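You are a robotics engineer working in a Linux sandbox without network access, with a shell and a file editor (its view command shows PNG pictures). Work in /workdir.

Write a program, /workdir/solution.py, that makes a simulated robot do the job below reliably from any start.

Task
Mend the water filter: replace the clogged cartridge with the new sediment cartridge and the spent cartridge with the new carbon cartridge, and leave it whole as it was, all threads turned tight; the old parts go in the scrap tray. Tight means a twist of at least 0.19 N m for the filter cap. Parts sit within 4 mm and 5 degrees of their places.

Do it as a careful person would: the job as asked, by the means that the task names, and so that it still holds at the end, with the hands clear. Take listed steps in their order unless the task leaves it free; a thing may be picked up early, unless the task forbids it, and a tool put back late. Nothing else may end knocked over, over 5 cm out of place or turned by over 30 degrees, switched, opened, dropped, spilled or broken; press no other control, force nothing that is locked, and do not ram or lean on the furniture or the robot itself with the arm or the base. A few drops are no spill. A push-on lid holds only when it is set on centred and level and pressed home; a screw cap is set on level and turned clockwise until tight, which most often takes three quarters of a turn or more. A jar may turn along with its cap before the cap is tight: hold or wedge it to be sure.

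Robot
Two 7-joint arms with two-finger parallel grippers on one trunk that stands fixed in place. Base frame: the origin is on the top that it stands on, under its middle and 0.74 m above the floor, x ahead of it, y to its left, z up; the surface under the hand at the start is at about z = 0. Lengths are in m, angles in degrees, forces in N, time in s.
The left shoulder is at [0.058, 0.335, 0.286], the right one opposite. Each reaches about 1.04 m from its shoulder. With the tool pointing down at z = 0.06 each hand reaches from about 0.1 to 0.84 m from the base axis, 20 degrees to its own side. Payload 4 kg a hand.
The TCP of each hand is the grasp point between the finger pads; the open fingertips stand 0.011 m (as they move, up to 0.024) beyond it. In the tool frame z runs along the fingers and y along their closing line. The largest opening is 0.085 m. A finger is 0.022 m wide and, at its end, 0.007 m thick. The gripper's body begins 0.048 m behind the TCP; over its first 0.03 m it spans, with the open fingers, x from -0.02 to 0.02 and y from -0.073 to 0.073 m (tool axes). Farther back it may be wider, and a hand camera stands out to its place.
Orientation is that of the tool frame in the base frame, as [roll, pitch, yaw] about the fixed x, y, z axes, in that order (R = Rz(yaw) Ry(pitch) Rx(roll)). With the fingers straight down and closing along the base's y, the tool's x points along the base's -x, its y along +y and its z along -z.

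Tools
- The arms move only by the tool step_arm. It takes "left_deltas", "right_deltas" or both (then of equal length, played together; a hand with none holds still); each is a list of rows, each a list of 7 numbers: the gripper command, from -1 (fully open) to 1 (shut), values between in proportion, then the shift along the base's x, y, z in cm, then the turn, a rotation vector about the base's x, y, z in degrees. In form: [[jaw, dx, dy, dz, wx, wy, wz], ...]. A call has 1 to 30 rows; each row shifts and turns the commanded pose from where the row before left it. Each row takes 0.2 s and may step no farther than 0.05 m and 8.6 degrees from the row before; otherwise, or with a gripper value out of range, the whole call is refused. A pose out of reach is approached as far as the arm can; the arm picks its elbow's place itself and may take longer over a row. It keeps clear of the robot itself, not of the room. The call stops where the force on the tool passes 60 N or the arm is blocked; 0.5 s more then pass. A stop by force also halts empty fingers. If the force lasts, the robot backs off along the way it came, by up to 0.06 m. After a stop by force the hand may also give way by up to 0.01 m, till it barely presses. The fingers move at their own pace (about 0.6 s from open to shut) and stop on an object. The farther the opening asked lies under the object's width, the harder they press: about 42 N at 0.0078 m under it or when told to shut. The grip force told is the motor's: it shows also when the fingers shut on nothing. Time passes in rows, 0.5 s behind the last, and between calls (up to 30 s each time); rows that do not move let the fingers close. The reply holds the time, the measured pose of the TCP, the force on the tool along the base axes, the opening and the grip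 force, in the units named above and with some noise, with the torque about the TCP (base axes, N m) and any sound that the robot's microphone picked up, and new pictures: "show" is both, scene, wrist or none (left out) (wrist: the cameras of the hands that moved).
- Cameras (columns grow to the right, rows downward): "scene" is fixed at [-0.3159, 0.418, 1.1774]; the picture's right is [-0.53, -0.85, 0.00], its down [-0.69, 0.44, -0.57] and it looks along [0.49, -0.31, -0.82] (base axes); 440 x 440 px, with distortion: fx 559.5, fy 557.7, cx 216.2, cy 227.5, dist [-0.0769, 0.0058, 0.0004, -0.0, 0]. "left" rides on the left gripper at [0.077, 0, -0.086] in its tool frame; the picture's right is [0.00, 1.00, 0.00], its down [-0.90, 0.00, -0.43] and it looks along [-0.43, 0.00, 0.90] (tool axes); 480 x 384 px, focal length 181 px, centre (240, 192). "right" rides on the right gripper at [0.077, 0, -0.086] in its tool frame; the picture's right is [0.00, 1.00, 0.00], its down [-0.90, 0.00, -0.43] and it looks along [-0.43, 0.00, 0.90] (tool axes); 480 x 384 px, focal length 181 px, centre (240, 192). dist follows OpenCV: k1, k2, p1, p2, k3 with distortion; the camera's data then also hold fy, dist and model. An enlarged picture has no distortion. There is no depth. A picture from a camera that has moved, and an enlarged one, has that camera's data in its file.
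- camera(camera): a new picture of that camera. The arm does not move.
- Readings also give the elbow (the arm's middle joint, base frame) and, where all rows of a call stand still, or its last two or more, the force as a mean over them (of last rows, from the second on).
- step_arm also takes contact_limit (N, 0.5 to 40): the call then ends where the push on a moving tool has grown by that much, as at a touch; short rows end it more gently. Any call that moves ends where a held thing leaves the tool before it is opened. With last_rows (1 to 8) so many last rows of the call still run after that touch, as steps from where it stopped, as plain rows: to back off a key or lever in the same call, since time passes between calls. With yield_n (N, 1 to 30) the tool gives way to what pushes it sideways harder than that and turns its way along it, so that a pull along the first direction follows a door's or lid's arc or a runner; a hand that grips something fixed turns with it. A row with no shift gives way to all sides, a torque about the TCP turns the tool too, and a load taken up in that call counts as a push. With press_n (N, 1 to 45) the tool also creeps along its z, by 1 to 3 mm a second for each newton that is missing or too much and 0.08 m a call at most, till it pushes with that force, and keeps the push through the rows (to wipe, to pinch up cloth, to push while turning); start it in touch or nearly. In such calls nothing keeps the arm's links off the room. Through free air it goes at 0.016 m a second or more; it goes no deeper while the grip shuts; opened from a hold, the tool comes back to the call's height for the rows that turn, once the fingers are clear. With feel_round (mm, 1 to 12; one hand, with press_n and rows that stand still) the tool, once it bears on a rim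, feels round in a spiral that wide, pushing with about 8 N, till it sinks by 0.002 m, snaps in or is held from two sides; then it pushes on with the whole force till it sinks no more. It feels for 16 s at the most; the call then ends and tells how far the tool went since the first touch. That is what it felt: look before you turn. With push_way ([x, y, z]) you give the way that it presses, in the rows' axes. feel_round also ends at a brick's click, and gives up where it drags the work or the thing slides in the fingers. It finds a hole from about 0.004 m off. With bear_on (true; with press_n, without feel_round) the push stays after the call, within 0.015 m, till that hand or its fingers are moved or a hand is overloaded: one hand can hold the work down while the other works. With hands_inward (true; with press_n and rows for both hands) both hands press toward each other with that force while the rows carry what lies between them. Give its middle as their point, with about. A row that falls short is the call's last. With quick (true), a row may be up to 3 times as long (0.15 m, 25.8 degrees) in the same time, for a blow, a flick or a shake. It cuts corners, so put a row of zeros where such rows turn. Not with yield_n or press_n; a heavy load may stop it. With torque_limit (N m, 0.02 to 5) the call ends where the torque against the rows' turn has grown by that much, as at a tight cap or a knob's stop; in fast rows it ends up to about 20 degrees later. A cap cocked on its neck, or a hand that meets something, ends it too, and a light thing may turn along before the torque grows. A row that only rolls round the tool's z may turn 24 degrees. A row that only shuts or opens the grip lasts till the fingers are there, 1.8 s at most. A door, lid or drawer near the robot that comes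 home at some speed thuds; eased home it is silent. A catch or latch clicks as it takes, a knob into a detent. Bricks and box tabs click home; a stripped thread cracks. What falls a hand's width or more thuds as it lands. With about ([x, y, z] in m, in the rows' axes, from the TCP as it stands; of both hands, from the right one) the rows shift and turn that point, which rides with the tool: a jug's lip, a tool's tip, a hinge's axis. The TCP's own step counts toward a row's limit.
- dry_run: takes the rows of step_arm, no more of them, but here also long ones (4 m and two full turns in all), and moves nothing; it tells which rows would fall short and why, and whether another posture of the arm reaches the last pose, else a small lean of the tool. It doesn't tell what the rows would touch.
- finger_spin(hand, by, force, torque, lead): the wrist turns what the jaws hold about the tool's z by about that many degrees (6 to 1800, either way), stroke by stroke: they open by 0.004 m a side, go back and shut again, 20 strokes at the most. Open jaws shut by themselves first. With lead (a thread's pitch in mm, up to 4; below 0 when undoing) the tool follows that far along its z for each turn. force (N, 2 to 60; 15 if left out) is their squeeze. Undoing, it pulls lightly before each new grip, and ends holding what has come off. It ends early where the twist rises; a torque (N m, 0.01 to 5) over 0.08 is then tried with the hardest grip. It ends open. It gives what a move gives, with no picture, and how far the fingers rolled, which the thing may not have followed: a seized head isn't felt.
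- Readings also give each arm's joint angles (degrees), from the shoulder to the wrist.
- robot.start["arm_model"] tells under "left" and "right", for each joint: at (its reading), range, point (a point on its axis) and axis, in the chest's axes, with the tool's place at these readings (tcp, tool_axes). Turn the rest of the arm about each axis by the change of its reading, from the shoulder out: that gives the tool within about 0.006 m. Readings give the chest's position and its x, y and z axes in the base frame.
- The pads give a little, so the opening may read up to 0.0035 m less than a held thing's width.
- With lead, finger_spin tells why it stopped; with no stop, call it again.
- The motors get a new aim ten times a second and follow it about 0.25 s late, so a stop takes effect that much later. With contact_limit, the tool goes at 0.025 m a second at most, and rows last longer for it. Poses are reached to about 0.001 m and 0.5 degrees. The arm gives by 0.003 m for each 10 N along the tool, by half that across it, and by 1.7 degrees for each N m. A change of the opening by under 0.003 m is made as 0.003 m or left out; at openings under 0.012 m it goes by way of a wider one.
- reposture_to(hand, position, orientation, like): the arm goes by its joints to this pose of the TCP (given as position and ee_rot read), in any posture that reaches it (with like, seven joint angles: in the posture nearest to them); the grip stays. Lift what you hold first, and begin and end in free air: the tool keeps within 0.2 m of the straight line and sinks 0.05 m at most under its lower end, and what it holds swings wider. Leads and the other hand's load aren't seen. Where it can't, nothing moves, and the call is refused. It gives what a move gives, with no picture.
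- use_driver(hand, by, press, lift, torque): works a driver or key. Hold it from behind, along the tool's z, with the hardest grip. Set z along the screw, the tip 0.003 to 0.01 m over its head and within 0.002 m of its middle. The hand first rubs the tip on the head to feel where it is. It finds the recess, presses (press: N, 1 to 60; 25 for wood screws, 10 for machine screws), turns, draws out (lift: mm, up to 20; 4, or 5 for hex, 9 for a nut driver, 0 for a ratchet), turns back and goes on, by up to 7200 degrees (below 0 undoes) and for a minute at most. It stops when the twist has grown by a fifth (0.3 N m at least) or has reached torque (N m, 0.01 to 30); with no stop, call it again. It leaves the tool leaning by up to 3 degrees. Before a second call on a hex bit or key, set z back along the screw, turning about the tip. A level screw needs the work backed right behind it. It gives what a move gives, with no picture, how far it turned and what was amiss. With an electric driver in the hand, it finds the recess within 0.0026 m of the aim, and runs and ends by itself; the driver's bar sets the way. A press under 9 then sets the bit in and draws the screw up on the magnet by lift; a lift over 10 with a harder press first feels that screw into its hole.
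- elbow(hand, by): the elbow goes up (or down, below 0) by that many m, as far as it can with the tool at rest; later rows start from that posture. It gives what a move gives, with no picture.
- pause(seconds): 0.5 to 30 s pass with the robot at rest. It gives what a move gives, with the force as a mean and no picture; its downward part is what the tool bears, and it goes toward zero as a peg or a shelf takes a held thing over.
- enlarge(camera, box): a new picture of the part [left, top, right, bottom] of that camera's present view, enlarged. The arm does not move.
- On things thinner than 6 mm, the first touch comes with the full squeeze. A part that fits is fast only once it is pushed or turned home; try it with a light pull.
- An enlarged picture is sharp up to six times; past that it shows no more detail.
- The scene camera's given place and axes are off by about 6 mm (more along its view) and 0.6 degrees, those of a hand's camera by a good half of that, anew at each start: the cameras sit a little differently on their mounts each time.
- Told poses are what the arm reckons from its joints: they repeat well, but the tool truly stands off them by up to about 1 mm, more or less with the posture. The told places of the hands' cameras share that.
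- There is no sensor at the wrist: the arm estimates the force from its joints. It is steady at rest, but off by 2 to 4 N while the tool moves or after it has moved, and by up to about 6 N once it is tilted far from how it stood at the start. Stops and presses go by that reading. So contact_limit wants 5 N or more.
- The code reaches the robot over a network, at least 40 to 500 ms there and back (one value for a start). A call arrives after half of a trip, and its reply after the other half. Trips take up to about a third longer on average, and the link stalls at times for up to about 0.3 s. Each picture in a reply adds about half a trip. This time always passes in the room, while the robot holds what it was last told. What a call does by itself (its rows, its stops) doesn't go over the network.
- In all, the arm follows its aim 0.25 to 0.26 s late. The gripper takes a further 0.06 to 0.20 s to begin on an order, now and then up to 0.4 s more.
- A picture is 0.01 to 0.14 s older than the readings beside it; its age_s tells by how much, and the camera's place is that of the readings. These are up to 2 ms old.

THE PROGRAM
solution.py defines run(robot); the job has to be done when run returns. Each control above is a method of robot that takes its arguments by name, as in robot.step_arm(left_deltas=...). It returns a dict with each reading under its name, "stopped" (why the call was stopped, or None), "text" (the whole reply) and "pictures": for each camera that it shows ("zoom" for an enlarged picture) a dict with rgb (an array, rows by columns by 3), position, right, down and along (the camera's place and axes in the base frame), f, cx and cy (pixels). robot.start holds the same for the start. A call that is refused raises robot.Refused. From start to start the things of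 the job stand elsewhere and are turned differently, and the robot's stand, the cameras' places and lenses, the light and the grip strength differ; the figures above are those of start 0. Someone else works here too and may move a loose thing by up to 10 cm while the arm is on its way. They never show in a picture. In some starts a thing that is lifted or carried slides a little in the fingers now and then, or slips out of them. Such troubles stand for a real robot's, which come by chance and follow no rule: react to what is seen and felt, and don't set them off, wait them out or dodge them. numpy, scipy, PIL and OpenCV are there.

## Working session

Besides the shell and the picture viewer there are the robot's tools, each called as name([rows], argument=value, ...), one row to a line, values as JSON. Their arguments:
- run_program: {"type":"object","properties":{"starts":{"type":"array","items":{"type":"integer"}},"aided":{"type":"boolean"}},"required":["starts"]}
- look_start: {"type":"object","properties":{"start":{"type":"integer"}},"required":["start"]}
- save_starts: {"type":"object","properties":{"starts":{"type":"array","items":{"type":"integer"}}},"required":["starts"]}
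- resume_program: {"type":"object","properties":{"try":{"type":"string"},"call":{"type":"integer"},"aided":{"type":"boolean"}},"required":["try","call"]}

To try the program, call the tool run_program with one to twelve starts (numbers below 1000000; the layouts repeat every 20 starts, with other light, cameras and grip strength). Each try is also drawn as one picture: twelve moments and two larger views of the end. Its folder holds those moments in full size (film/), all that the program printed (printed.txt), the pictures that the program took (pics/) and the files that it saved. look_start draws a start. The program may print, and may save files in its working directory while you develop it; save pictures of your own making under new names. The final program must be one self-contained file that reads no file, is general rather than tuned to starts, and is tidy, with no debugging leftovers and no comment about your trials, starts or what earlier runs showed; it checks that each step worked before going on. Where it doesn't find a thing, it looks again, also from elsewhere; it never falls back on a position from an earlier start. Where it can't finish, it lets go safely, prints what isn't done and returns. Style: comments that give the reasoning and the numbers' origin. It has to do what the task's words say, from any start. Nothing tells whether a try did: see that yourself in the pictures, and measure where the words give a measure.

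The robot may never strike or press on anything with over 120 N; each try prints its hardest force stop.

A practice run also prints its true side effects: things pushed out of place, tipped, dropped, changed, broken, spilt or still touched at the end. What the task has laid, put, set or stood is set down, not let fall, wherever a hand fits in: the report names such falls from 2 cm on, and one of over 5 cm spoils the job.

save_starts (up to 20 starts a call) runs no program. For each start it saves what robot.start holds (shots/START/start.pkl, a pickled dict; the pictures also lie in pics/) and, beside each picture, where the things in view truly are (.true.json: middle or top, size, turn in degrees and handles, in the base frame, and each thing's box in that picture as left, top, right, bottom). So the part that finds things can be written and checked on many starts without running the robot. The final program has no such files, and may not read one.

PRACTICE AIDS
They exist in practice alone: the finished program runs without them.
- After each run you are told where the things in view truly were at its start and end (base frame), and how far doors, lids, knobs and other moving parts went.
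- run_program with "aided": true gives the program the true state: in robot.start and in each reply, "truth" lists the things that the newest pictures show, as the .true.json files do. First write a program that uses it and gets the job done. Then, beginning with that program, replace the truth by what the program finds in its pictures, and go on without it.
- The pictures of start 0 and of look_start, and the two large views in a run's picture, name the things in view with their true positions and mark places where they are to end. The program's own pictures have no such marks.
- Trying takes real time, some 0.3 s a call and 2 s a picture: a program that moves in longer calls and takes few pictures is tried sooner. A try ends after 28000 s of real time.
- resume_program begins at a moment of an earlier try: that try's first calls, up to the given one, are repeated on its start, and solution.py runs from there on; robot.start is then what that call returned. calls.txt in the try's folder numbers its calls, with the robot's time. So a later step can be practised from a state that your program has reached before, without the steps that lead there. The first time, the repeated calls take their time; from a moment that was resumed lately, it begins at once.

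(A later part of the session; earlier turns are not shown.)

run_program(starts=[100,101,102,103,104,105,106,107,108,109])

```text
start 100: the program ran to its end; ended at 653 s after 349 calls; force stops 0; side effects: none; picture: runs/036_start100/film.png
truly, at the start (base frame, m): sediment cartridge middle [0.252, 0.265, 0.063], turned 91.0 degrees; carbon cartridge middle [0.332, 0.221, 0.063], turned 120.0 degrees; filter cap middle [0.255, 0.058, 0.146], turned -90.0 degrees; filter cap middle [0.255, -0.058, 0.146], turned -90.0 degrees; clogged cartridge middle [0.255, 0.058, 0.101], turned -90.0 degrees; spent cartridge middle [0.255, -0.058, 0.101], turned -90.0 degrees; scrap tray top [0.245, -0.29, 0.004], turned -90.0 degrees; leaflet middle [0.545, 0.035, 0.133], turned -85.0 degrees; water filter middle [0.283, 0.009, 0.068], turned -90.0 degrees; scrap tray middle [0.245, -0.29, 0.018], turned -90.0 degrees
truly, at the end (base frame, m): sediment cartridge middle [0.255, 0.055, 0.101], turned 56.0 degrees; carbon cartridge middle [0.255, -0.059, 0.101], turned 79.0 degrees; filter cap middle [0.255, 0.057, 0.146], turned -178.0 degrees; filter cap middle [0.255, -0.059, 0.146], turned 174.0 degrees; clogged cartridge middle [0.287, -0.332, 0.067], turned -153.0 degrees; spent cartridge middle [0.287, -0.243, 0.067], turned -122.0 degrees; scrap tray top [0.245, -0.29, 0.004], turned -90.0 degrees
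The filter is mended.

start 101: the program ran to its end; ended at 779 s after 346 calls; force stops 0; side effects: none; picture: runs/036_start101/film.png
truly, at the start (base frame, m): sediment cartridge middle [0.237, 0.006, 0.063], turned -35.0 degrees; carbon cartridge middle [0.59, 0.193, 0.063], turned 39.0 degrees; filter cap middle [0.355, 0.008, 0.146], turned -90.0 degrees; filter cap middle [0.355, -0.108, 0.146], turned -90.0 degrees; clogged cartridge middle [0.355, 0.008, 0.101], turned -90.0 degrees; spent cartridge middle [0.355, -0.108, 0.101], turned -90.0 degrees; scrap tray top [0.345, -0.34, 0.004], turned -90.0 degrees; leaflet middle [0.588, -0.146, 0.133], turned -90.0 degrees; scrap tray middle [0.345, -0.34, 0.018], turned -90.0 degrees; water filter middle [0.383, -0.041, 0.068], turned -90.0 degrees
truly, at the end (base frame, m): sediment cartridge middle [0.355, 0.007, 0.101], turned -49.0 degrees; carbon cartridge middle [0.354, -0.108, 0.101], turned -1.0 degrees; filter cap middle [0.355, 0.008, 0.146], turned 179.0 degrees; filter cap middle [0.355, -0.108, 0.146], turned 178.0 degrees; clogged cartridge middle [0.395, -0.383, 0.067], turned -148.0 degrees; spent cartridge middle [0.393, -0.294, 0.067], turned -120.0 degrees; scrap tray top [0.345, -0.34, 0.004], turned -90.0 degrees
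The filter is mended.

start 102: the program ran to its end; ended at 795 s after 374 calls; force stops 0; side effects: none; picture: runs/036_start102/film.png
truly, at the start (base frame, m): sediment cartridge middle [0.172, 0.135, 0.063], turned 153.0 degrees; carbon cartridge middle [0.34, 0.276, 0.063], turned 113.0 degrees; filter cap middle [0.305, 0.108, 0.146], turned -90.0 degrees; filter cap middle [0.305, -0.008, 0.146], turned -90.0 degrees; clogged cartridge middle [0.305, 0.108, 0.101], turned -90.0 degrees; spent cartridge middle [0.305, -0.008, 0.101], turned -90.0 degrees; scrap tray top [0.295, -0.24, 0.004], turned -90.0 degrees; leaflet middle [0.597, 0.149, 0.133], turned -90.0 degrees; water filter middle [0.333, 0.059, 0.068], turned -90.0 degrees; scrap tray middle [0.295, -0.24, 0.018], turned -90.0 degrees
truly, at the end (base frame, m): sediment cartridge middle [0.305, 0.107, 0.101], turned 171.0 degrees; carbon cartridge middle [0.305, -0.009, 0.101], turned 71.0 degrees; filter cap middle [0.305, 0.107, 0.146], turned 175.0 degrees; filter cap middle [0.305, -0.009, 0.146], turned -177.0 degrees; clogged cartridge middle [0.343, -0.196, 0.067], turned -111.0 degrees; spent cartridge middle [0.344, -0.289, 0.067], turned -136.0 degrees; scrap tray top [0.295, -0.24, 0.004], turned -90.0 degrees
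Trying to scrap the clogged cartridge: the clogged cartridge slipped out of the fingers.
The filter is mended.

start 103: the program ran to its end; ended at 649 s after 344 calls; force stops 0; side effects: none; picture: runs/036_start103/film.png
truly, at the start (base frame, m): sediment cartridge middle [0.195, 0.134, 0.063], turned -111.0 degrees; carbon cartridge middle [0.334, 0.245, 0.063], turned 86.0 degrees; filter cap middle [0.305, 0.108, 0.146], turned -90.0 degrees; filter cap middle [0.305, -0.008, 0.146], turned -90.0 degrees; clogged cartridge middle [0.305, 0.108, 0.101], turned -90.0 degrees; spent cartridge middle [0.305, -0.008, 0.101], turned -90.0 degrees; scrap tray top [0.295, -0.24, 0.004], turned -90.0 degrees; water filter middle [0.333, 0.059, 0.068], turned -90.0 degrees; leaflet middle [0.582, 0.057, 0.133], turned -98.0 degrees; scrap tray middle [0.295, -0.24, 0.018], turned -90.0 degrees
truly, at the end (base frame, m): sediment cartridge middle [0.305, 0.108, 0.101], turned -98.0 degrees; carbon cartridge middle [0.303, -0.008, 0.101], turned 49.0 degrees; filter cap middle [0.304, 0.108, 0.146], turned 177.0 degrees; filter cap middle [0.304, -0.008, 0.146], turned -180.0 degrees; clogged cartridge middle [0.339, -0.282, 0.067], turned -140.0 degrees; spent cartridge middle [0.339, -0.192, 0.067], turned -116.0 degrees; scrap tray top [0.295, -0.24, 0.004], turned -90.0 degrees
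The filter is mended.

start 104: the program ran to its end; ended at 687 s after 352 calls; force stops 0; side effects: none; picture: runs/036_start104/film.png
truly, at the start (base frame, m): sediment cartridge middle [0.137, 0.199, 0.063], turned 95.0 degrees; carbon cartridge middle [0.139, 0.006, 0.063], turned 102.0 degrees; filter cap middle [0.255, 0.008, 0.146], turned -90.0 degrees; filter cap middle [0.255, -0.108, 0.146], turned -90.0 degrees; clogged cartridge middle [0.255, 0.008, 0.101], turned -90.0 degrees; spent cartridge middle [0.255, -0.108, 0.101], turned -90.0 degrees; scrap tray top [0.245, -0.34, 0.004], turned -90.0 degrees; leaflet middle [0.517, -0.088, 0.133], turned -92.0 degrees; scrap tray middle [0.245, -0.34, 0.018], turned -90.0 degrees; water filter middle [0.283, -0.041, 0.068], turned -90.0 degrees
truly, at the end (base frame, m): sediment cartridge middle [0.256, 0.008, 0.101], turned 151.0 degrees; carbon cartridge middle [0.252, -0.109, 0.101], turned 73.0 degrees; filter cap middle [0.256, 0.008, 0.146], turned -161.0 degrees; filter cap middle [0.252, -0.108, 0.146], turned 176.0 degrees; clogged cartridge middle [0.292, -0.388, 0.067], turned -160.0 degrees; spent cartridge middle [0.288, -0.299, 0.067], turned -130.0 degrees; scrap tray top [0.245, -0.34, 0.004], turned -90.0 degrees
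The filter is mended.

start 105: the program ran to its end; ended at 729 s after 368 calls; force stops 0; side effects: none; picture: runs/036_start105/film.png
truly, at the start (base frame, m): sediment cartridge middle [0.393, 0.311, 0.063], turned 78.0 degrees; carbon cartridge middle [0.218, 0.269, 0.063], turned 137.0 degrees; filter cap middle [0.255, 0.058, 0.146], turned -90.0 degrees; filter cap middle [0.255, -0.058, 0.146], turned -90.0 degrees; clogged cartridge middle [0.255, 0.058, 0.101], turned -90.0 degrees; spent cartridge middle [0.255, -0.058, 0.101], turned -90.0 degrees; scrap tray top [0.245, -0.29, 0.004], turned -90.0 degrees; leaflet middle [0.534, -0.041, 0.133], turned -99.0 degrees; water filter middle [0.283, 0.009, 0.068], turned -90.0 degrees; scrap tray middle [0.245, -0.29, 0.018], turned -90.0 degrees
truly, at the end (base frame, m): sediment cartridge middle [0.255, 0.057, 0.101], turned 25.0 degrees; carbon cartridge middle [0.253, -0.058, 0.101], turned 95.0 degrees; filter cap middle [0.255, 0.058, 0.146], turned 180.0 degrees; filter cap middle [0.253, -0.058, 0.146], turned 179.0 degrees; clogged cartridge middle [0.292, -0.332, 0.067], turned -168.0 degrees; spent cartridge middle [0.29, -0.242, 0.067], turned -124.0 degrees; scrap tray top [0.245, -0.29, 0.004], turned -90.0 degrees
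Trying to scrap the clogged cartridge: the clogged cartridge slipped out of the fingers.
The filter is mended.

start 106: the program ran to its end; ended at 661 s after 347 calls; force stops 0; side effects: none; picture: runs/036_start106/film.png
truly, at the start (base frame, m): sediment cartridge middle [0.193, 0.145, 0.063], turned -26.0 degrees; carbon cartridge middle [0.348, 0.16, 0.063], turned 59.0 degrees; filter cap middle [0.305, 0.008, 0.146], turned -90.0 degrees; filter cap middle [0.305, -0.108, 0.146], turned -90.0 degrees; clogged cartridge middle [0.305, 0.008, 0.101], turned -90.0 degrees; spent cartridge middle [0.305, -0.108, 0.101], turned -90.0 degrees; scrap tray top [0.295, -0.34, 0.004], turned -90.0 degrees; water filter middle [0.333, -0.041, 0.068], turned -90.0 degrees; scrap tray middle [0.295, -0.34, 0.018], turned -90.0 degrees; leaflet middle [0.582, -0.045, 0.133], turned -96.0 degrees
truly, at the end (base frame, m): sediment cartridge middle [0.304, 0.007, 0.101], turned -47.0 degrees; carbon cartridge middle [0.304, -0.108, 0.101], turned 42.0 degrees; filter cap middle [0.305, 0.008, 0.146], turned 162.0 degrees; filter cap middle [0.305, -0.108, 0.146], turned 137.0 degrees; clogged cartridge middle [0.332, -0.382, 0.067], turned -154.0 degrees; spent cartridge middle [0.339, -0.294, 0.067], turned -124.0 degrees; scrap tray top [0.295, -0.34, 0.004], turned -90.0 degrees
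The filter is mended.

start 107: the program ran to its end; ended at 721 s after 346 calls; force stops 0; side effects: none; picture: runs/036_start107/film.png
truly, at the start (base frame, m): sediment cartridge middle [0.355, 0.278, 0.063], turned 58.0 degrees; carbon cartridge middle [0.282, 0.237, 0.063], turned -127.0 degrees; filter cap middle [0.355, 0.108, 0.146], turned -90.0 degrees; filter cap middle [0.355, -0.008, 0.146], turned -90.0 degrees; clogged cartridge middle [0.355, 0.108, 0.101], turned -90.0 degrees; spent cartridge middle [0.355, -0.008, 0.101], turned -90.0 degrees; scrap tray top [0.345, -0.24, 0.004], turned -90.0 degrees; water filter middle [0.383, 0.059, 0.068], turned -90.0 degrees; scrap tray middle [0.345, -0.24, 0.018], turned -90.0 degrees; leaflet middle [0.619, 0.077, 0.133], turned -98.0 degrees
truly, at the end (base frame, m): sediment cartridge middle [0.354, 0.108, 0.101], turned 32.0 degrees; carbon cartridge middle [0.355, -0.008, 0.101], turned -152.0 degrees; filter cap middle [0.355, 0.108, 0.146], turned 177.0 degrees; filter cap middle [0.355, -0.008, 0.146], turned -177.0 degrees; clogged cartridge middle [0.303, -0.192, 0.067], turned -120.0 degrees; spent cartridge middle [0.391, -0.281, 0.067], turned -128.0 degrees; scrap tray top [0.345, -0.24, 0.004], turned -90.0 degrees
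The filter is mended.

start 108: the program ran to its end; ended at 812 s after 456 calls; force stops 0; side effects: none; picture: runs/036_start108/film.png
truly, at the start (base frame, m): sediment cartridge middle [0.235, 0.088, 0.063], turned 22.0 degrees; carbon cartridge middle [0.191, 0.275, 0.063], turned -90.0 degrees; filter cap middle [0.355, 0.058, 0.146], turned -90.0 degrees; filter cap middle [0.355, -0.058, 0.146], turned -90.0 degrees; clogged cartridge middle [0.355, 0.058, 0.101], turned -90.0 degrees; spent cartridge middle [0.355, -0.058, 0.101], turned -90.0 degrees; scrap tray top [0.345, -0.29, 0.004], turned -90.0 degrees; water filter middle [0.383, 0.009, 0.068], turned -90.0 degrees; leaflet middle [0.625, 0.13, 0.133], turned -100.0 degrees; scrap tray middle [0.345, -0.29, 0.018], turned -90.0 degrees
truly, at the end (base frame, m): filter cap middle [0.354, -0.058, 0.146], turned 150.0 degrees; clogged cartridge middle [0.387, -0.336, 0.067], turned -143.0 degrees; spent cartridge middle [0.387, -0.246, 0.067], turned -118.0 degrees; scrap tray top [0.345, -0.29, 0.004], turned -90.0 degrees
Trying to take off the second cap: the second cap did not stay where it was put.
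Trying to put in the sediment cartridge: the sediment cartridge slipped out of the fingers.
Trying to screw on the second cap: the second cap slipped out of the fingers.
The filter is mended.

start 109: the program ran to its end; ended at 673 s after 370 calls; force stops 0; side effects: none; picture: runs/036_start109/film.png
truly, at the start (base frame, m): sediment cartridge middle [0.251, 0.253, 0.063], turned 156.0 degrees; carbon cartridge middle [0.118, 0.112, 0.063], turned -140.0 degrees; filter cap middle [0.305, 0.108, 0.146], turned -90.0 degrees; filter cap middle [0.305, -0.008, 0.146], turned -90.0 degrees; clogged cartridge middle [0.305, 0.108, 0.101], turned -90.0 degrees; spent cartridge middle [0.305, -0.008, 0.101], turned -90.0 degrees; scrap tray top [0.295, -0.24, 0.004], turned -90.0 degrees; leaflet middle [0.56, 0.031, 0.133], turned -82.0 degrees; water filter middle [0.333, 0.059, 0.068], turned -90.0 degrees; scrap tray middle [0.295, -0.24, 0.018], turned -90.0 degrees
truly, at the end (base frame, m): sediment cartridge middle [0.305, 0.108, 0.101], turned 137.0 degrees; carbon cartridge middle [0.304, -0.008, 0.101], turned -120.0 degrees; filter cap middle [0.303, 0.107, 0.146], turned -175.0 degrees; filter cap middle [0.304, -0.009, 0.146], turned -179.0 degrees; clogged cartridge middle [0.342, -0.279, 0.067], turned -139.0 degrees; spent cartridge middle [0.337, -0.198, 0.067], turned -116.0 degrees; scrap tray top [0.295, -0.24, 0.004], turned -90.0 degrees
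Trying to screw on the first cap: the fingers met something on their way to the first cap.
The filter is mended.
```

```bash
cd /workdir; cp solution.py dev/final_036.py; ls runs/036_start108 runs/036_start108/film; ls runs/036_start108/pics | tail -8; sed -n 1,3p runs/036_start108/calls.txt | cut -c1-200; grep -n finger_spin runs/036_start108/calls.txt | cut -c1-250
```

```text
runs/036_start108:
calls.txt
film
film.png
pics
printed.txt
solution.py

runs/036_start108/film:
00_0s.png
01_30s.png
02_72s.png
03_95s.png
04_140s.png
05_183s.png
06_258s.png
07_319s.png
08_448s.png
09_562s.png
10_743s.png
11_812s.png
500_right.json
500_right.png
501_zoom.json
501_zoom.png
503_right.json
503_right.png
504_zoom.json
504_zoom.png
1 7.0 s step_arm
2 7.8 s step_arm
3 9.2 s reposture_to
296:296 504.4 s finger_spin
443:443 796.0 s finger_spin
```

View /workdir/runs/036_start108/film.png

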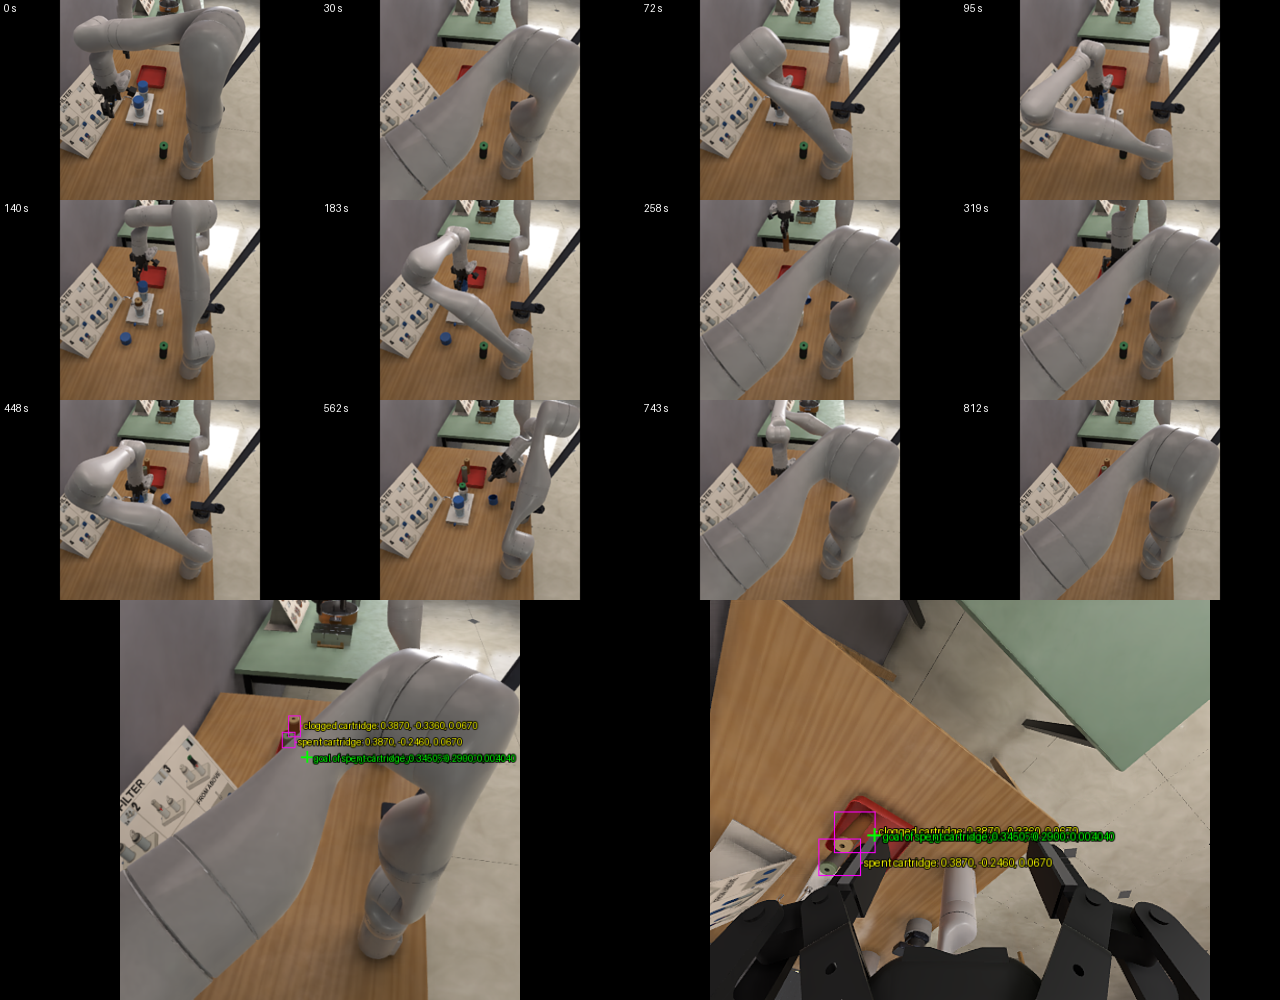

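```bash
cd /workdir && ls runs/036_start108 && cat runs/036_start108/printed.txt | tail -30 && ls runs/036_start108/pics | grep png | tail -40 && cmp solution.py dev/final_036.py && echo same
```

```text
calls.txt
film
film.png
pics
printed.txt
solution.py
Trying to take off the second cap: the second cap did not stay where it was put.
Trying to put in the sediment cartridge: the sediment cartridge slipped out of the fingers.
Trying to screw on the second cap: the second cap slipped out of the fingers.
The filter is mended.
355_left.png
356_zoom.png
365_left.png
366_zoom.png
369_left.png
370_zoom.png
384_left.png
386_left.png
387_zoom.png
393_right.png
394_zoom.png
402_right.png
403_zoom.png
414_left.png
415_zoom.png
418_left.png
419_zoom.png
426_left.png
427_zoom.png
439_right.png
440_zoom.png
443_right.png
444_zoom.png
448_right.png
449_zoom.png
455_right.png
456_zoom.png
457_zoom.png
465_right.png
466_zoom.png
469_right.png
470_zoom.png
474_right.png
475_zoom.png
496_right.png
497_zoom.png
500_right.png
501_zoom.png
503_right.png
504_zoom.png
same
```

```bash
cd /workdir && cat runs/036_start108/calls.txt | awk 'NR>285' | cut -c1-140 | grep -n -E "finger_spin|camera|enlarge" | head -80; python3 -c "
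from PIL import Image
import glob
names=['443_right','448_right','455_right','496_right','500_right','501_zoom','503_right','504_zoom']
ims=[Image.open('runs/036_start108/pics/%s.png'%n).convert('RGB') for n in names]
W=480;H=384
o=Image.new('RGB',(W*4,H*2))
for i,m in enumerate(ims):
    m.thumbnail((W,H)); o.paste(m,((i%4)*W,(i//4)*H))
o.save('dev/m108.png')
"
```

```text
11:296 504.4 s finger_spin
14:299 506.9 s camera
15:300 507.2 s enlarge
19:304 511.8 s camera
20:305 512.1 s enlarge
28:313 526.6 s camera
29:314 526.9 s enlarge
37:322 542.5 s camera
38:323 542.8 s enlarge
41:326 550.7 s camera
42:327 550.9 s enlarge
55:340 574.9 s camera
57:342 579.8 s camera
58:343 580.0 s enlarge
63:348 597.8 s camera
64:349 598.0 s enlarge
72:357 614.9 s camera
73:358 615.2 s enlarge
83:368 637.5 s camera
84:369 637.8 s enlarge
87:372 643.7 s camera
88:373 643.9 s enlarge
95:380 658.5 s camera
96:381 658.9 s enlarge
107:392 682.5 s camera
108:393 682.7 s enlarge
111:396 687.6 s camera
112:397 687.9 s enlarge
116:401 693.5 s camera
117:402 693.7 s enlarge
122:407 702.2 s camera
123:408 702.4 s enlarge
124:409 703.6 s enlarge
132:417 715.0 s camera
133:418 715.2 s enlarge
136:421 720.8 s camera
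137:422 721.0 s enlarge
141:426 726.0 s camera
142:427 726.2 s enlarge
158:443 796.0 s finger_spin
161:446 798.3 s camera
162:447 798.5 s enlarge
165:450 802.3 s camera
166:451 802.5 s enlarge
168:453 805.0 s camera
169:454 805.2 s enlarge
```

View /workdir/dev/m108.png

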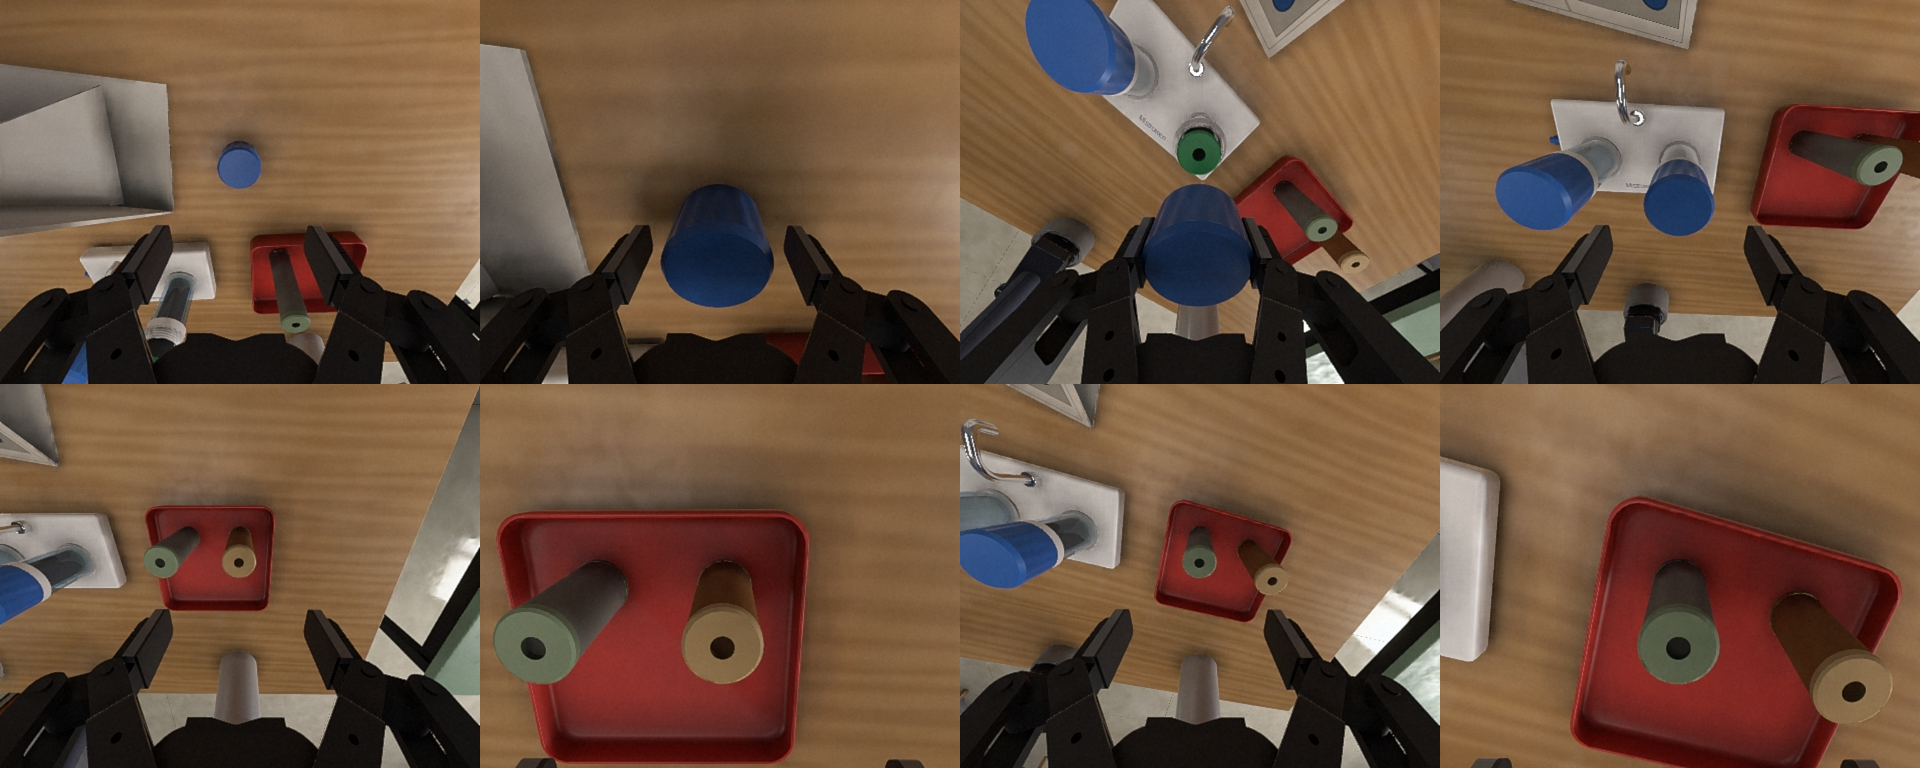

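```bash
cd /workdir && sed -n 255,300p runs/036_start108/calls.txt | cut -c1-100 | tr '\n' ';'; echo; ls runs/036_start108/pics | grep png | awk -F_ '$1>270 && $1<345' | tr '\n' ' '
```

```text
255 405.1 s camera;256 405.2 s enlarge;257 406.5 s step_arm;258 408.1 s step_arm;259 410.7 s step_arm;260 412.8 s step_arm;261 412.9 s camera;262 413.1 s enlarge;263 414.2 s enlarge;264 415.7 s step_arm;265 416.7 s step_arm;266 420.9 s step_arm;267 421.8 s step_arm;268 423.1 s step_arm;269 424.1 s step_arm;270 425.1 s step_arm;271 425.1 s camera;272 425.3 s enlarge;273 430.0 s step_arm;274 431.0 s step_arm;275 431.0 s camera;276 431.2 s enlarge;277 432.4 s step_arm;278 433.3 s step_arm;279 436.2 s step_arm;280 436.3 s camera;281 436.4 s enlarge;282 438.4 s step_arm;283 446.4 s step_arm;284 447.8 s step_arm;285 451.9 s step_arm;286 453.5 s step_arm;287 461.4 s step_arm;288 463.0 s step_arm;289 467.8 s step_arm;290 469.4 s step_arm;291 477.3 s step_arm;292 478.7 s step_arm;293 483.4 s step_arm;294 485.0 s step_arm;295 489.1 s step_arm;296 504.4 s finger_spin;297 505.6 s step_arm;298 506.9 s step_arm;299 506.9 s camera;300 507.2 s enlarge;
273_left.png 274_zoom.png 275_zoom.png 283_left.png 284_zoom.png 287_left.png 288_zoom.png 293_left.png 294_zoom.png 299_left.png 300_zoom.png 301_zoom.png 310_left.png 311_zoom.png 314_left.png 315_zoom.png 319_left.png 320_zoom.png 341_left.png 342_zoom.png 
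```

```bash
cd /workdir && python3 -c "
from PIL import Image
names=['293_left','299_left','301_zoom','341_left','342_zoom','497_zoom']
ims=[Image.open('runs/036_start108/pics/%s.png'%n).convert('RGB') for n in names]
W=480;H=384
o=Image.new('RGB',(W*3,H*2))
for i,m in enumerate(ims):
    m.thumbnail((W,H)); o.paste(m,((i%3)*W,(i//3)*H))
o.save('dev/m108b.png')
"; cat runs/036_start108/pics/496_right.json | head -c 900; echo; cat runs/036_start108/pics/341_left.json | head -c 900
```

```text
{"position": [0.4301, -0.054, 0.2989], "right": [0.0521, -0.9986, -0.0003], "down": [-0.904, -0.0474, 0.4249], "along": [-0.4243, -0.0219, -0.9052], "f": 181.3, "cx": 240.0, "cy": 192.0, "age_s": 0.128}
{"position": [0.3636, -0.0166, 0.2978], "right": [-0.9928, -0.1193, 0.0002], "down": [-0.1078, 0.8973, 0.428], "along": [-0.0512, 0.4249, -0.9039], "f": 181.3, "cx": 240.0, "cy": 192.0, "age_s": 0.127}
```

View /workdir/dev/m108b.png

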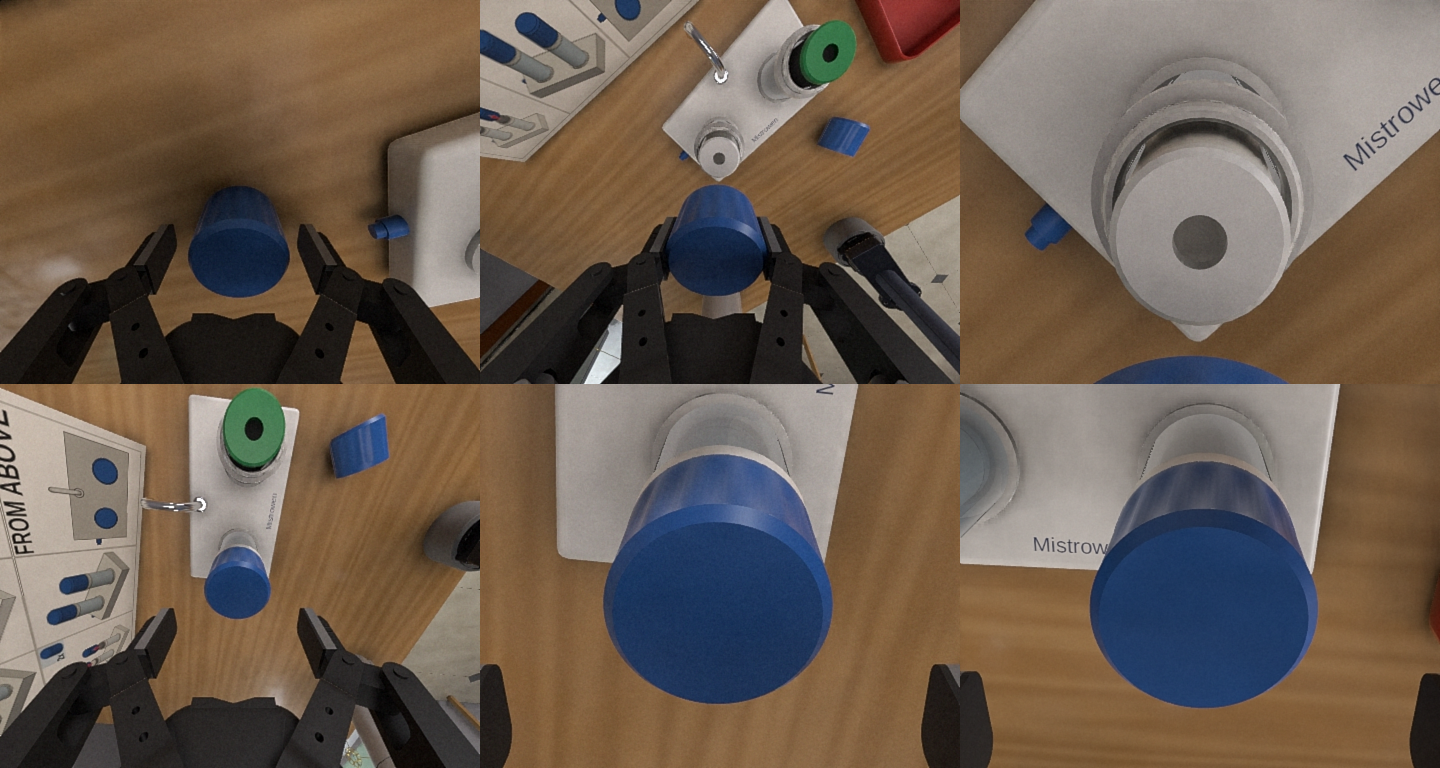

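run_program(starts=[110,111,112,113,114,115,116,117,118,119], aided=false)

```text
start 110: the program ran to its end; ended at 636 s after 350 calls; force stops 0; side effects: none; picture: runs/037_start110/film.png
truly, at the start (base frame, m): sediment cartridge middle [0.21, -0.026, 0.063], turned 138.0 degrees; carbon cartridge middle [0.466, 0.167, 0.063], turned -24.0 degrees; filter cap middle [0.355, -0.042, 0.146], turned -90.0 degrees; filter cap middle [0.355, -0.158, 0.146], turned -90.0 degrees; clogged cartridge middle [0.355, -0.042, 0.101], turned -90.0 degrees; spent cartridge middle [0.355, -0.158, 0.101], turned -90.0 degrees; scrap tray top [0.345, -0.39, 0.004], turned -90.0 degrees; scrap tray middle [0.345, -0.39, 0.018], turned -90.0 degrees; water filter middle [0.383, -0.091, 0.068], turned -90.0 degrees; leaflet middle [0.647, -0.034, 0.133], turned -91.0 degrees
truly, at the end (base frame, m): sediment cartridge middle [0.356, -0.041, 0.101], turned 120.0 degrees; carbon cartridge middle [0.356, -0.158, 0.101], turned -60.0 degrees; filter cap middle [0.355, -0.042, 0.146], turned 170.0 degrees; filter cap middle [0.356, -0.158, 0.146], turned 178.0 degrees; clogged cartridge middle [0.395, -0.435, 0.067], turned -144.0 degrees; spent cartridge middle [0.392, -0.346, 0.067], turned -124.0 degrees; scrap tray top [0.345, -0.39, 0.004], turned -90.0 degrees
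The filter is mended.

start 111: the program ran to its end; ended at 775 s after 352 calls; force stops 0; side effects: none; picture: runs/037_start111/film.png
truly, at the start (base frame, m): sediment cartridge middle [0.424, 0.225, 0.063], turned -40.0 degrees; carbon cartridge middle [0.254, 0.234, 0.063], turned 154.0 degrees; filter cap middle [0.355, 0.058, 0.146], turned -90.0 degrees; filter cap middle [0.355, -0.058, 0.146], turned -90.0 degrees; clogged cartridge middle [0.355, 0.058, 0.101], turned -90.0 degrees; spent cartridge middle [0.355, -0.058, 0.101], turned -90.0 degrees; scrap tray top [0.345, -0.29, 0.004], turned -90.0 degrees; water filter middle [0.383, 0.009, 0.068], turned -90.0 degrees; scrap tray middle [0.345, -0.29, 0.018], turned -90.0 degrees
truly, at the end (base frame, m): sediment cartridge middle [0.356, 0.059, 0.101], turned -67.0 degrees; carbon cartridge middle [0.354, -0.057, 0.101], turned 127.0 degrees; filter cap middle [0.355, 0.06, 0.146], turned 162.0 degrees; filter cap middle [0.352, -0.056, 0.146], turned 179.0 degrees; clogged cartridge middle [0.394, -0.336, 0.067], turned -144.0 degrees; spent cartridge middle [0.391, -0.248, 0.067], turned -117.0 degrees; scrap tray top [0.345, -0.29, 0.004], turned -90.0 degrees
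The filter is mended.

start 112: the program ran to its end; ended at 655 s after 354 calls; force stops 0; side effects: none; picture: runs/037_start112/film.png
truly, at the start (base frame, m): sediment cartridge middle [0.087, 0.223, 0.063], turned -79.0 degrees; carbon cartridge middle [0.352, 0.245, 0.063], turned 42.0 degrees; filter cap middle [0.305, 0.108, 0.146], turned -90.0 degrees; filter cap middle [0.305, -0.008, 0.146], turned -90.0 degrees; clogged cartridge middle [0.305, 0.108, 0.101], turned -90.0 degrees; spent cartridge middle [0.305, -0.008, 0.101], turned -90.0 degrees; scrap tray top [0.295, -0.24, 0.004], turned -90.0 degrees; leaflet middle [0.562, 0.109, 0.133], turned -100.0 degrees; water filter middle [0.333, 0.059, 0.068], turned -90.0 degrees; scrap tray middle [0.295, -0.24, 0.018], turned -90.0 degrees
truly, at the end (base frame, m): sediment cartridge middle [0.302, 0.107, 0.101], turned -46.0 degrees; carbon cartridge middle [0.302, -0.008, 0.101], turned 5.0 degrees; filter cap middle [0.303, 0.108, 0.146], turned 177.0 degrees; filter cap middle [0.303, -0.008, 0.146], turned -179.0 degrees; clogged cartridge middle [0.346, -0.283, 0.067], turned -140.0 degrees; spent cartridge middle [0.339, -0.196, 0.067], turned -117.0 degrees
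The filter is mended.

start 113: the program ran to its end; ended at 717 s after 353 calls; force stops 0; side effects: none; picture: runs/037_start113/film.png
truly, at the start (base frame, m): sediment cartridge middle [0.222, 0.069, 0.063], turned -132.0 degrees; carbon cartridge middle [0.393, 0.255, 0.063], turned 67.0 degrees; filter cap middle [0.355, 0.058, 0.146], turned -90.0 degrees; filter cap middle [0.355, -0.058, 0.146], turned -90.0 degrees; clogged cartridge middle [0.355, 0.058, 0.101], turned -90.0 degrees; spent cartridge middle [0.355, -0.058, 0.101], turned -90.0 degrees; scrap tray top [0.345, -0.29, 0.004], turned -90.0 degrees; leaflet middle [0.631, -0.083, 0.133], turned -82.0 degrees; water filter middle [0.383, 0.009, 0.068], turned -90.0 degrees; scrap tray middle [0.345, -0.29, 0.018], turned -90.0 degrees
truly, at the end (base frame, m): sediment cartridge middle [0.355, 0.057, 0.101], turned -147.0 degrees; carbon cartridge middle [0.356, -0.059, 0.101], turned 27.0 degrees; filter cap middle [0.355, 0.057, 0.146], turned 174.0 degrees; filter cap middle [0.355, -0.059, 0.146], turned 178.0 degrees; clogged cartridge middle [0.389, -0.335, 0.067], turned -143.0 degrees; spent cartridge middle [0.387, -0.246, 0.067], turned -118.0 degrees; scrap tray top [0.345, -0.29, 0.004], turned -90.0 degrees
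The filter is mended.

start 114: the program ran to its end; ended at 674 s after 362 calls; force stops 0; side effects: none; picture: runs/037_start114/film.png
truly, at the start (base frame, m): sediment cartridge middle [0.45, 0.128, 0.063], turned -104.0 degrees; carbon cartridge middle [0.062, 0.133, 0.063], turned 56.0 degrees; filter cap middle [0.305, 0.008, 0.146], turned -90.0 degrees; filter cap middle [0.305, -0.108, 0.146], turned -90.0 degrees; clogged cartridge middle [0.305, 0.008, 0.101], turned -90.0 degrees; spent cartridge middle [0.305, -0.108, 0.101], turned -90.0 degrees; scrap tray top [0.295, -0.34, 0.004], turned -90.0 degrees; water filter middle [0.333, -0.041, 0.068], turned -90.0 degrees; leaflet middle [0.586, -0.156, 0.133], turned -98.0 degrees; scrap tray middle [0.295, -0.34, 0.018], turned -90.0 degrees
truly, at the end (base frame, m): sediment cartridge middle [0.307, 0.008, 0.101], turned -101.0 degrees; carbon cartridge middle [0.303, -0.108, 0.101], turned 7.0 degrees; filter cap middle [0.307, 0.008, 0.146], turned 149.0 degrees; filter cap middle [0.302, -0.108, 0.146], turned -165.0 degrees; clogged cartridge middle [0.341, -0.382, 0.067], turned -155.0 degrees; spent cartridge middle [0.339, -0.291, 0.067], turned -125.0 degrees; scrap tray top [0.295, -0.34, 0.004], turned -90.0 degrees
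The filter is mended.

start 115: the program ran to its end; ended at 697 s after 358 calls; force stops 0; side effects: none; picture: runs/037_start115/film.png
truly, at the start (base frame, m): sediment cartridge middle [0.206, 0.263, 0.063], turned -102.0 degrees; carbon cartridge middle [0.175, 0.08, 0.063], turned -117.0 degrees; filter cap middle [0.305, 0.108, 0.146], turned -90.0 degrees; filter cap middle [0.305, -0.008, 0.146], turned -90.0 degrees; clogged cartridge middle [0.305, 0.108, 0.101], turned -90.0 degrees; spent cartridge middle [0.305, -0.008, 0.101], turned -90.0 degrees; scrap tray top [0.295, -0.24, 0.004], turned -90.0 degrees; leaflet middle [0.551, 0.076, 0.133], turned -86.0 degrees; scrap tray middle [0.295, -0.24, 0.018], turned -90.0 degrees; water filter middle [0.333, 0.059, 0.068], turned -90.0 degrees
truly, at the end (base frame, m): sediment cartridge middle [0.304, 0.107, 0.101], turned -122.0 degrees; carbon cartridge middle [0.302, -0.008, 0.101], turned -110.0 degrees; filter cap middle [0.304, 0.109, 0.146], turned 135.0 degrees; filter cap middle [0.302, -0.007, 0.146], turned 178.0 degrees; clogged cartridge middle [0.351, -0.189, 0.067], turned -108.0 degrees; spent cartridge middle [0.339, -0.288, 0.067], turned -136.0 degrees; scrap tray top [0.295, -0.24, 0.004], turned -90.0 degrees
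The filter is mended.

start 116: the program ran to its end; ended at 618 s after 350 calls; force stops 0; side effects: none; picture: runs/037_start116/film.png
truly, at the start (base frame, m): sediment cartridge middle [0.31, 0.449, 0.063], turned 129.0 degrees; carbon cartridge middle [0.273, 0.315, 0.063], turned -23.0 degrees; filter cap middle [0.305, 0.108, 0.146], turned -90.0 degrees; filter cap middle [0.305, -0.008, 0.146], turned -90.0 degrees; clogged cartridge middle [0.305, 0.108, 0.101], turned -90.0 degrees; spent cartridge middle [0.305, -0.008, 0.101], turned -90.0 degrees; scrap tray top [0.295, -0.24, 0.004], turned -90.0 degrees; water filter middle [0.333, 0.059, 0.068], turned -90.0 degrees; leaflet middle [0.563, 0.117, 0.133], turned -97.0 degrees; scrap tray middle [0.295, -0.24, 0.018], turned -90.0 degrees
truly, at the end (base frame, m): sediment cartridge middle [0.305, 0.109, 0.101], turned 62.0 degrees; carbon cartridge middle [0.305, -0.007, 0.101], turned -72.0 degrees; filter cap middle [0.304, 0.108, 0.146], turned 179.0 degrees; filter cap middle [0.305, -0.008, 0.146], turned 178.0 degrees; clogged cartridge middle [0.344, -0.284, 0.067], turned -140.0 degrees; spent cartridge middle [0.343, -0.192, 0.067], turned -117.0 degrees
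The filter is mended.

start 117: the program ran to its end; ended at 717 s after 351 calls; force stops 0; side effects: none; picture: runs/037_start117/film.png
truly, at the start (base frame, m): sediment cartridge middle [0.183, 0.26, 0.063], turned 72.0 degrees; carbon cartridge middle [0.147, 0.102, 0.063], turned 160.0 degrees; filter cap middle [0.305, 0.108, 0.146], turned -90.0 degrees; filter cap middle [0.305, -0.008, 0.146], turned -90.0 degrees; clogged cartridge middle [0.305, 0.108, 0.101], turned -90.0 degrees; spent cartridge middle [0.305, -0.008, 0.101], turned -90.0 degrees; scrap tray top [0.295, -0.24, 0.004], turned -90.0 degrees; water filter middle [0.333, 0.059, 0.068], turned -90.0 degrees; scrap tray middle [0.295, -0.24, 0.018], turned -90.0 degrees; leaflet middle [0.612, 0.023, 0.133], turned -91.0 degrees
truly, at the end (base frame, m): sediment cartridge middle [0.305, 0.11, 0.101], turned 60.0 degrees; carbon cartridge middle [0.305, -0.007, 0.101], turned 175.0 degrees; filter cap middle [0.304, 0.109, 0.146], turned 174.0 degrees; filter cap middle [0.304, -0.007, 0.146], turned -179.0 degrees; clogged cartridge middle [0.341, -0.294, 0.067], turned -142.0 degrees; spent cartridge middle [0.338, -0.198, 0.067], turned -119.0 degrees; scrap tray top [0.295, -0.24, 0.004], turned -90.0 degrees
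The filter is mended.

start 118: the program ran to its end; ended at 707 s after 348 calls; force stops 0; side effects: none; picture: runs/037_start118/film.png
truly, at the start (base frame, m): sediment cartridge middle [0.231, 0.421, 0.063], turned 142.0 degrees; carbon cartridge middle [0.28, 0.289, 0.063], turned 15.0 degrees; filter cap middle [0.255, 0.158, 0.146], turned -90.0 degrees; filter cap middle [0.255, 0.042, 0.146], turned -90.0 degrees; clogged cartridge middle [0.255, 0.158, 0.101], turned -90.0 degrees; spent cartridge middle [0.255, 0.042, 0.101], turned -90.0 degrees; scrap tray top [0.245, -0.19, 0.004], turned -90.0 degrees; leaflet middle [0.482, -0.003, 0.133], turned -90.0 degrees; water filter middle [0.283, 0.109, 0.068], turned -90.0 degrees; scrap tray middle [0.245, -0.19, 0.018], turned -90.0 degrees
truly, at the end (base frame, m): sediment cartridge middle [0.256, 0.158, 0.101], turned 73.0 degrees; carbon cartridge middle [0.254, 0.043, 0.101], turned -30.0 degrees; filter cap middle [0.256, 0.159, 0.146], turned 173.0 degrees; filter cap middle [0.255, 0.043, 0.146], turned 180.0 degrees; clogged cartridge middle [0.291, -0.147, 0.067], turned -112.0 degrees; spent cartridge middle [0.29, -0.237, 0.067], turned -127.0 degrees; scrap tray top [0.245, -0.19, 0.004], turned -90.0 degrees
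The filter is mended.

start 119: the program ran to its end; ended at 781 s after 349 calls; force stops 0; side effects: none; picture: runs/037_start119/film.png
truly, at the start (base frame, m): sediment cartridge middle [0.321, 0.14, 0.063], turned -114.0 degrees; carbon cartridge middle [0.178, 0.143, 0.063], turned 37.0 degrees; filter cap middle [0.355, -0.042, 0.146], turned -90.0 degrees; filter cap middle [0.355, -0.158, 0.146], turned -90.0 degrees; clogged cartridge middle [0.355, -0.042, 0.101], turned -90.0 degrees; spent cartridge middle [0.355, -0.158, 0.101], turned -90.0 degrees; scrap tray top [0.345, -0.39, 0.004], turned -90.0 degrees; scrap tray middle [0.345, -0.39, 0.018], turned -90.0 degrees; leaflet middle [0.654, -0.061, 0.133], turned -91.0 degrees; water filter middle [0.383, -0.091, 0.068], turned -90.0 degrees
truly, at the end (base frame, m): sediment cartridge middle [0.356, -0.042, 0.101], turned -129.0 degrees; carbon cartridge middle [0.356, -0.159, 0.101], turned -8.0 degrees; filter cap middle [0.354, -0.042, 0.146], turned 143.0 degrees; filter cap middle [0.355, -0.158, 0.146], turned 177.0 degrees; clogged cartridge middle [0.388, -0.439, 0.067], turned -152.0 degrees; spent cartridge middle [0.388, -0.349, 0.067], turned -126.0 degrees; scrap tray top [0.345, -0.39, 0.004], turned -90.0 degrees
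The filter is mended.
```

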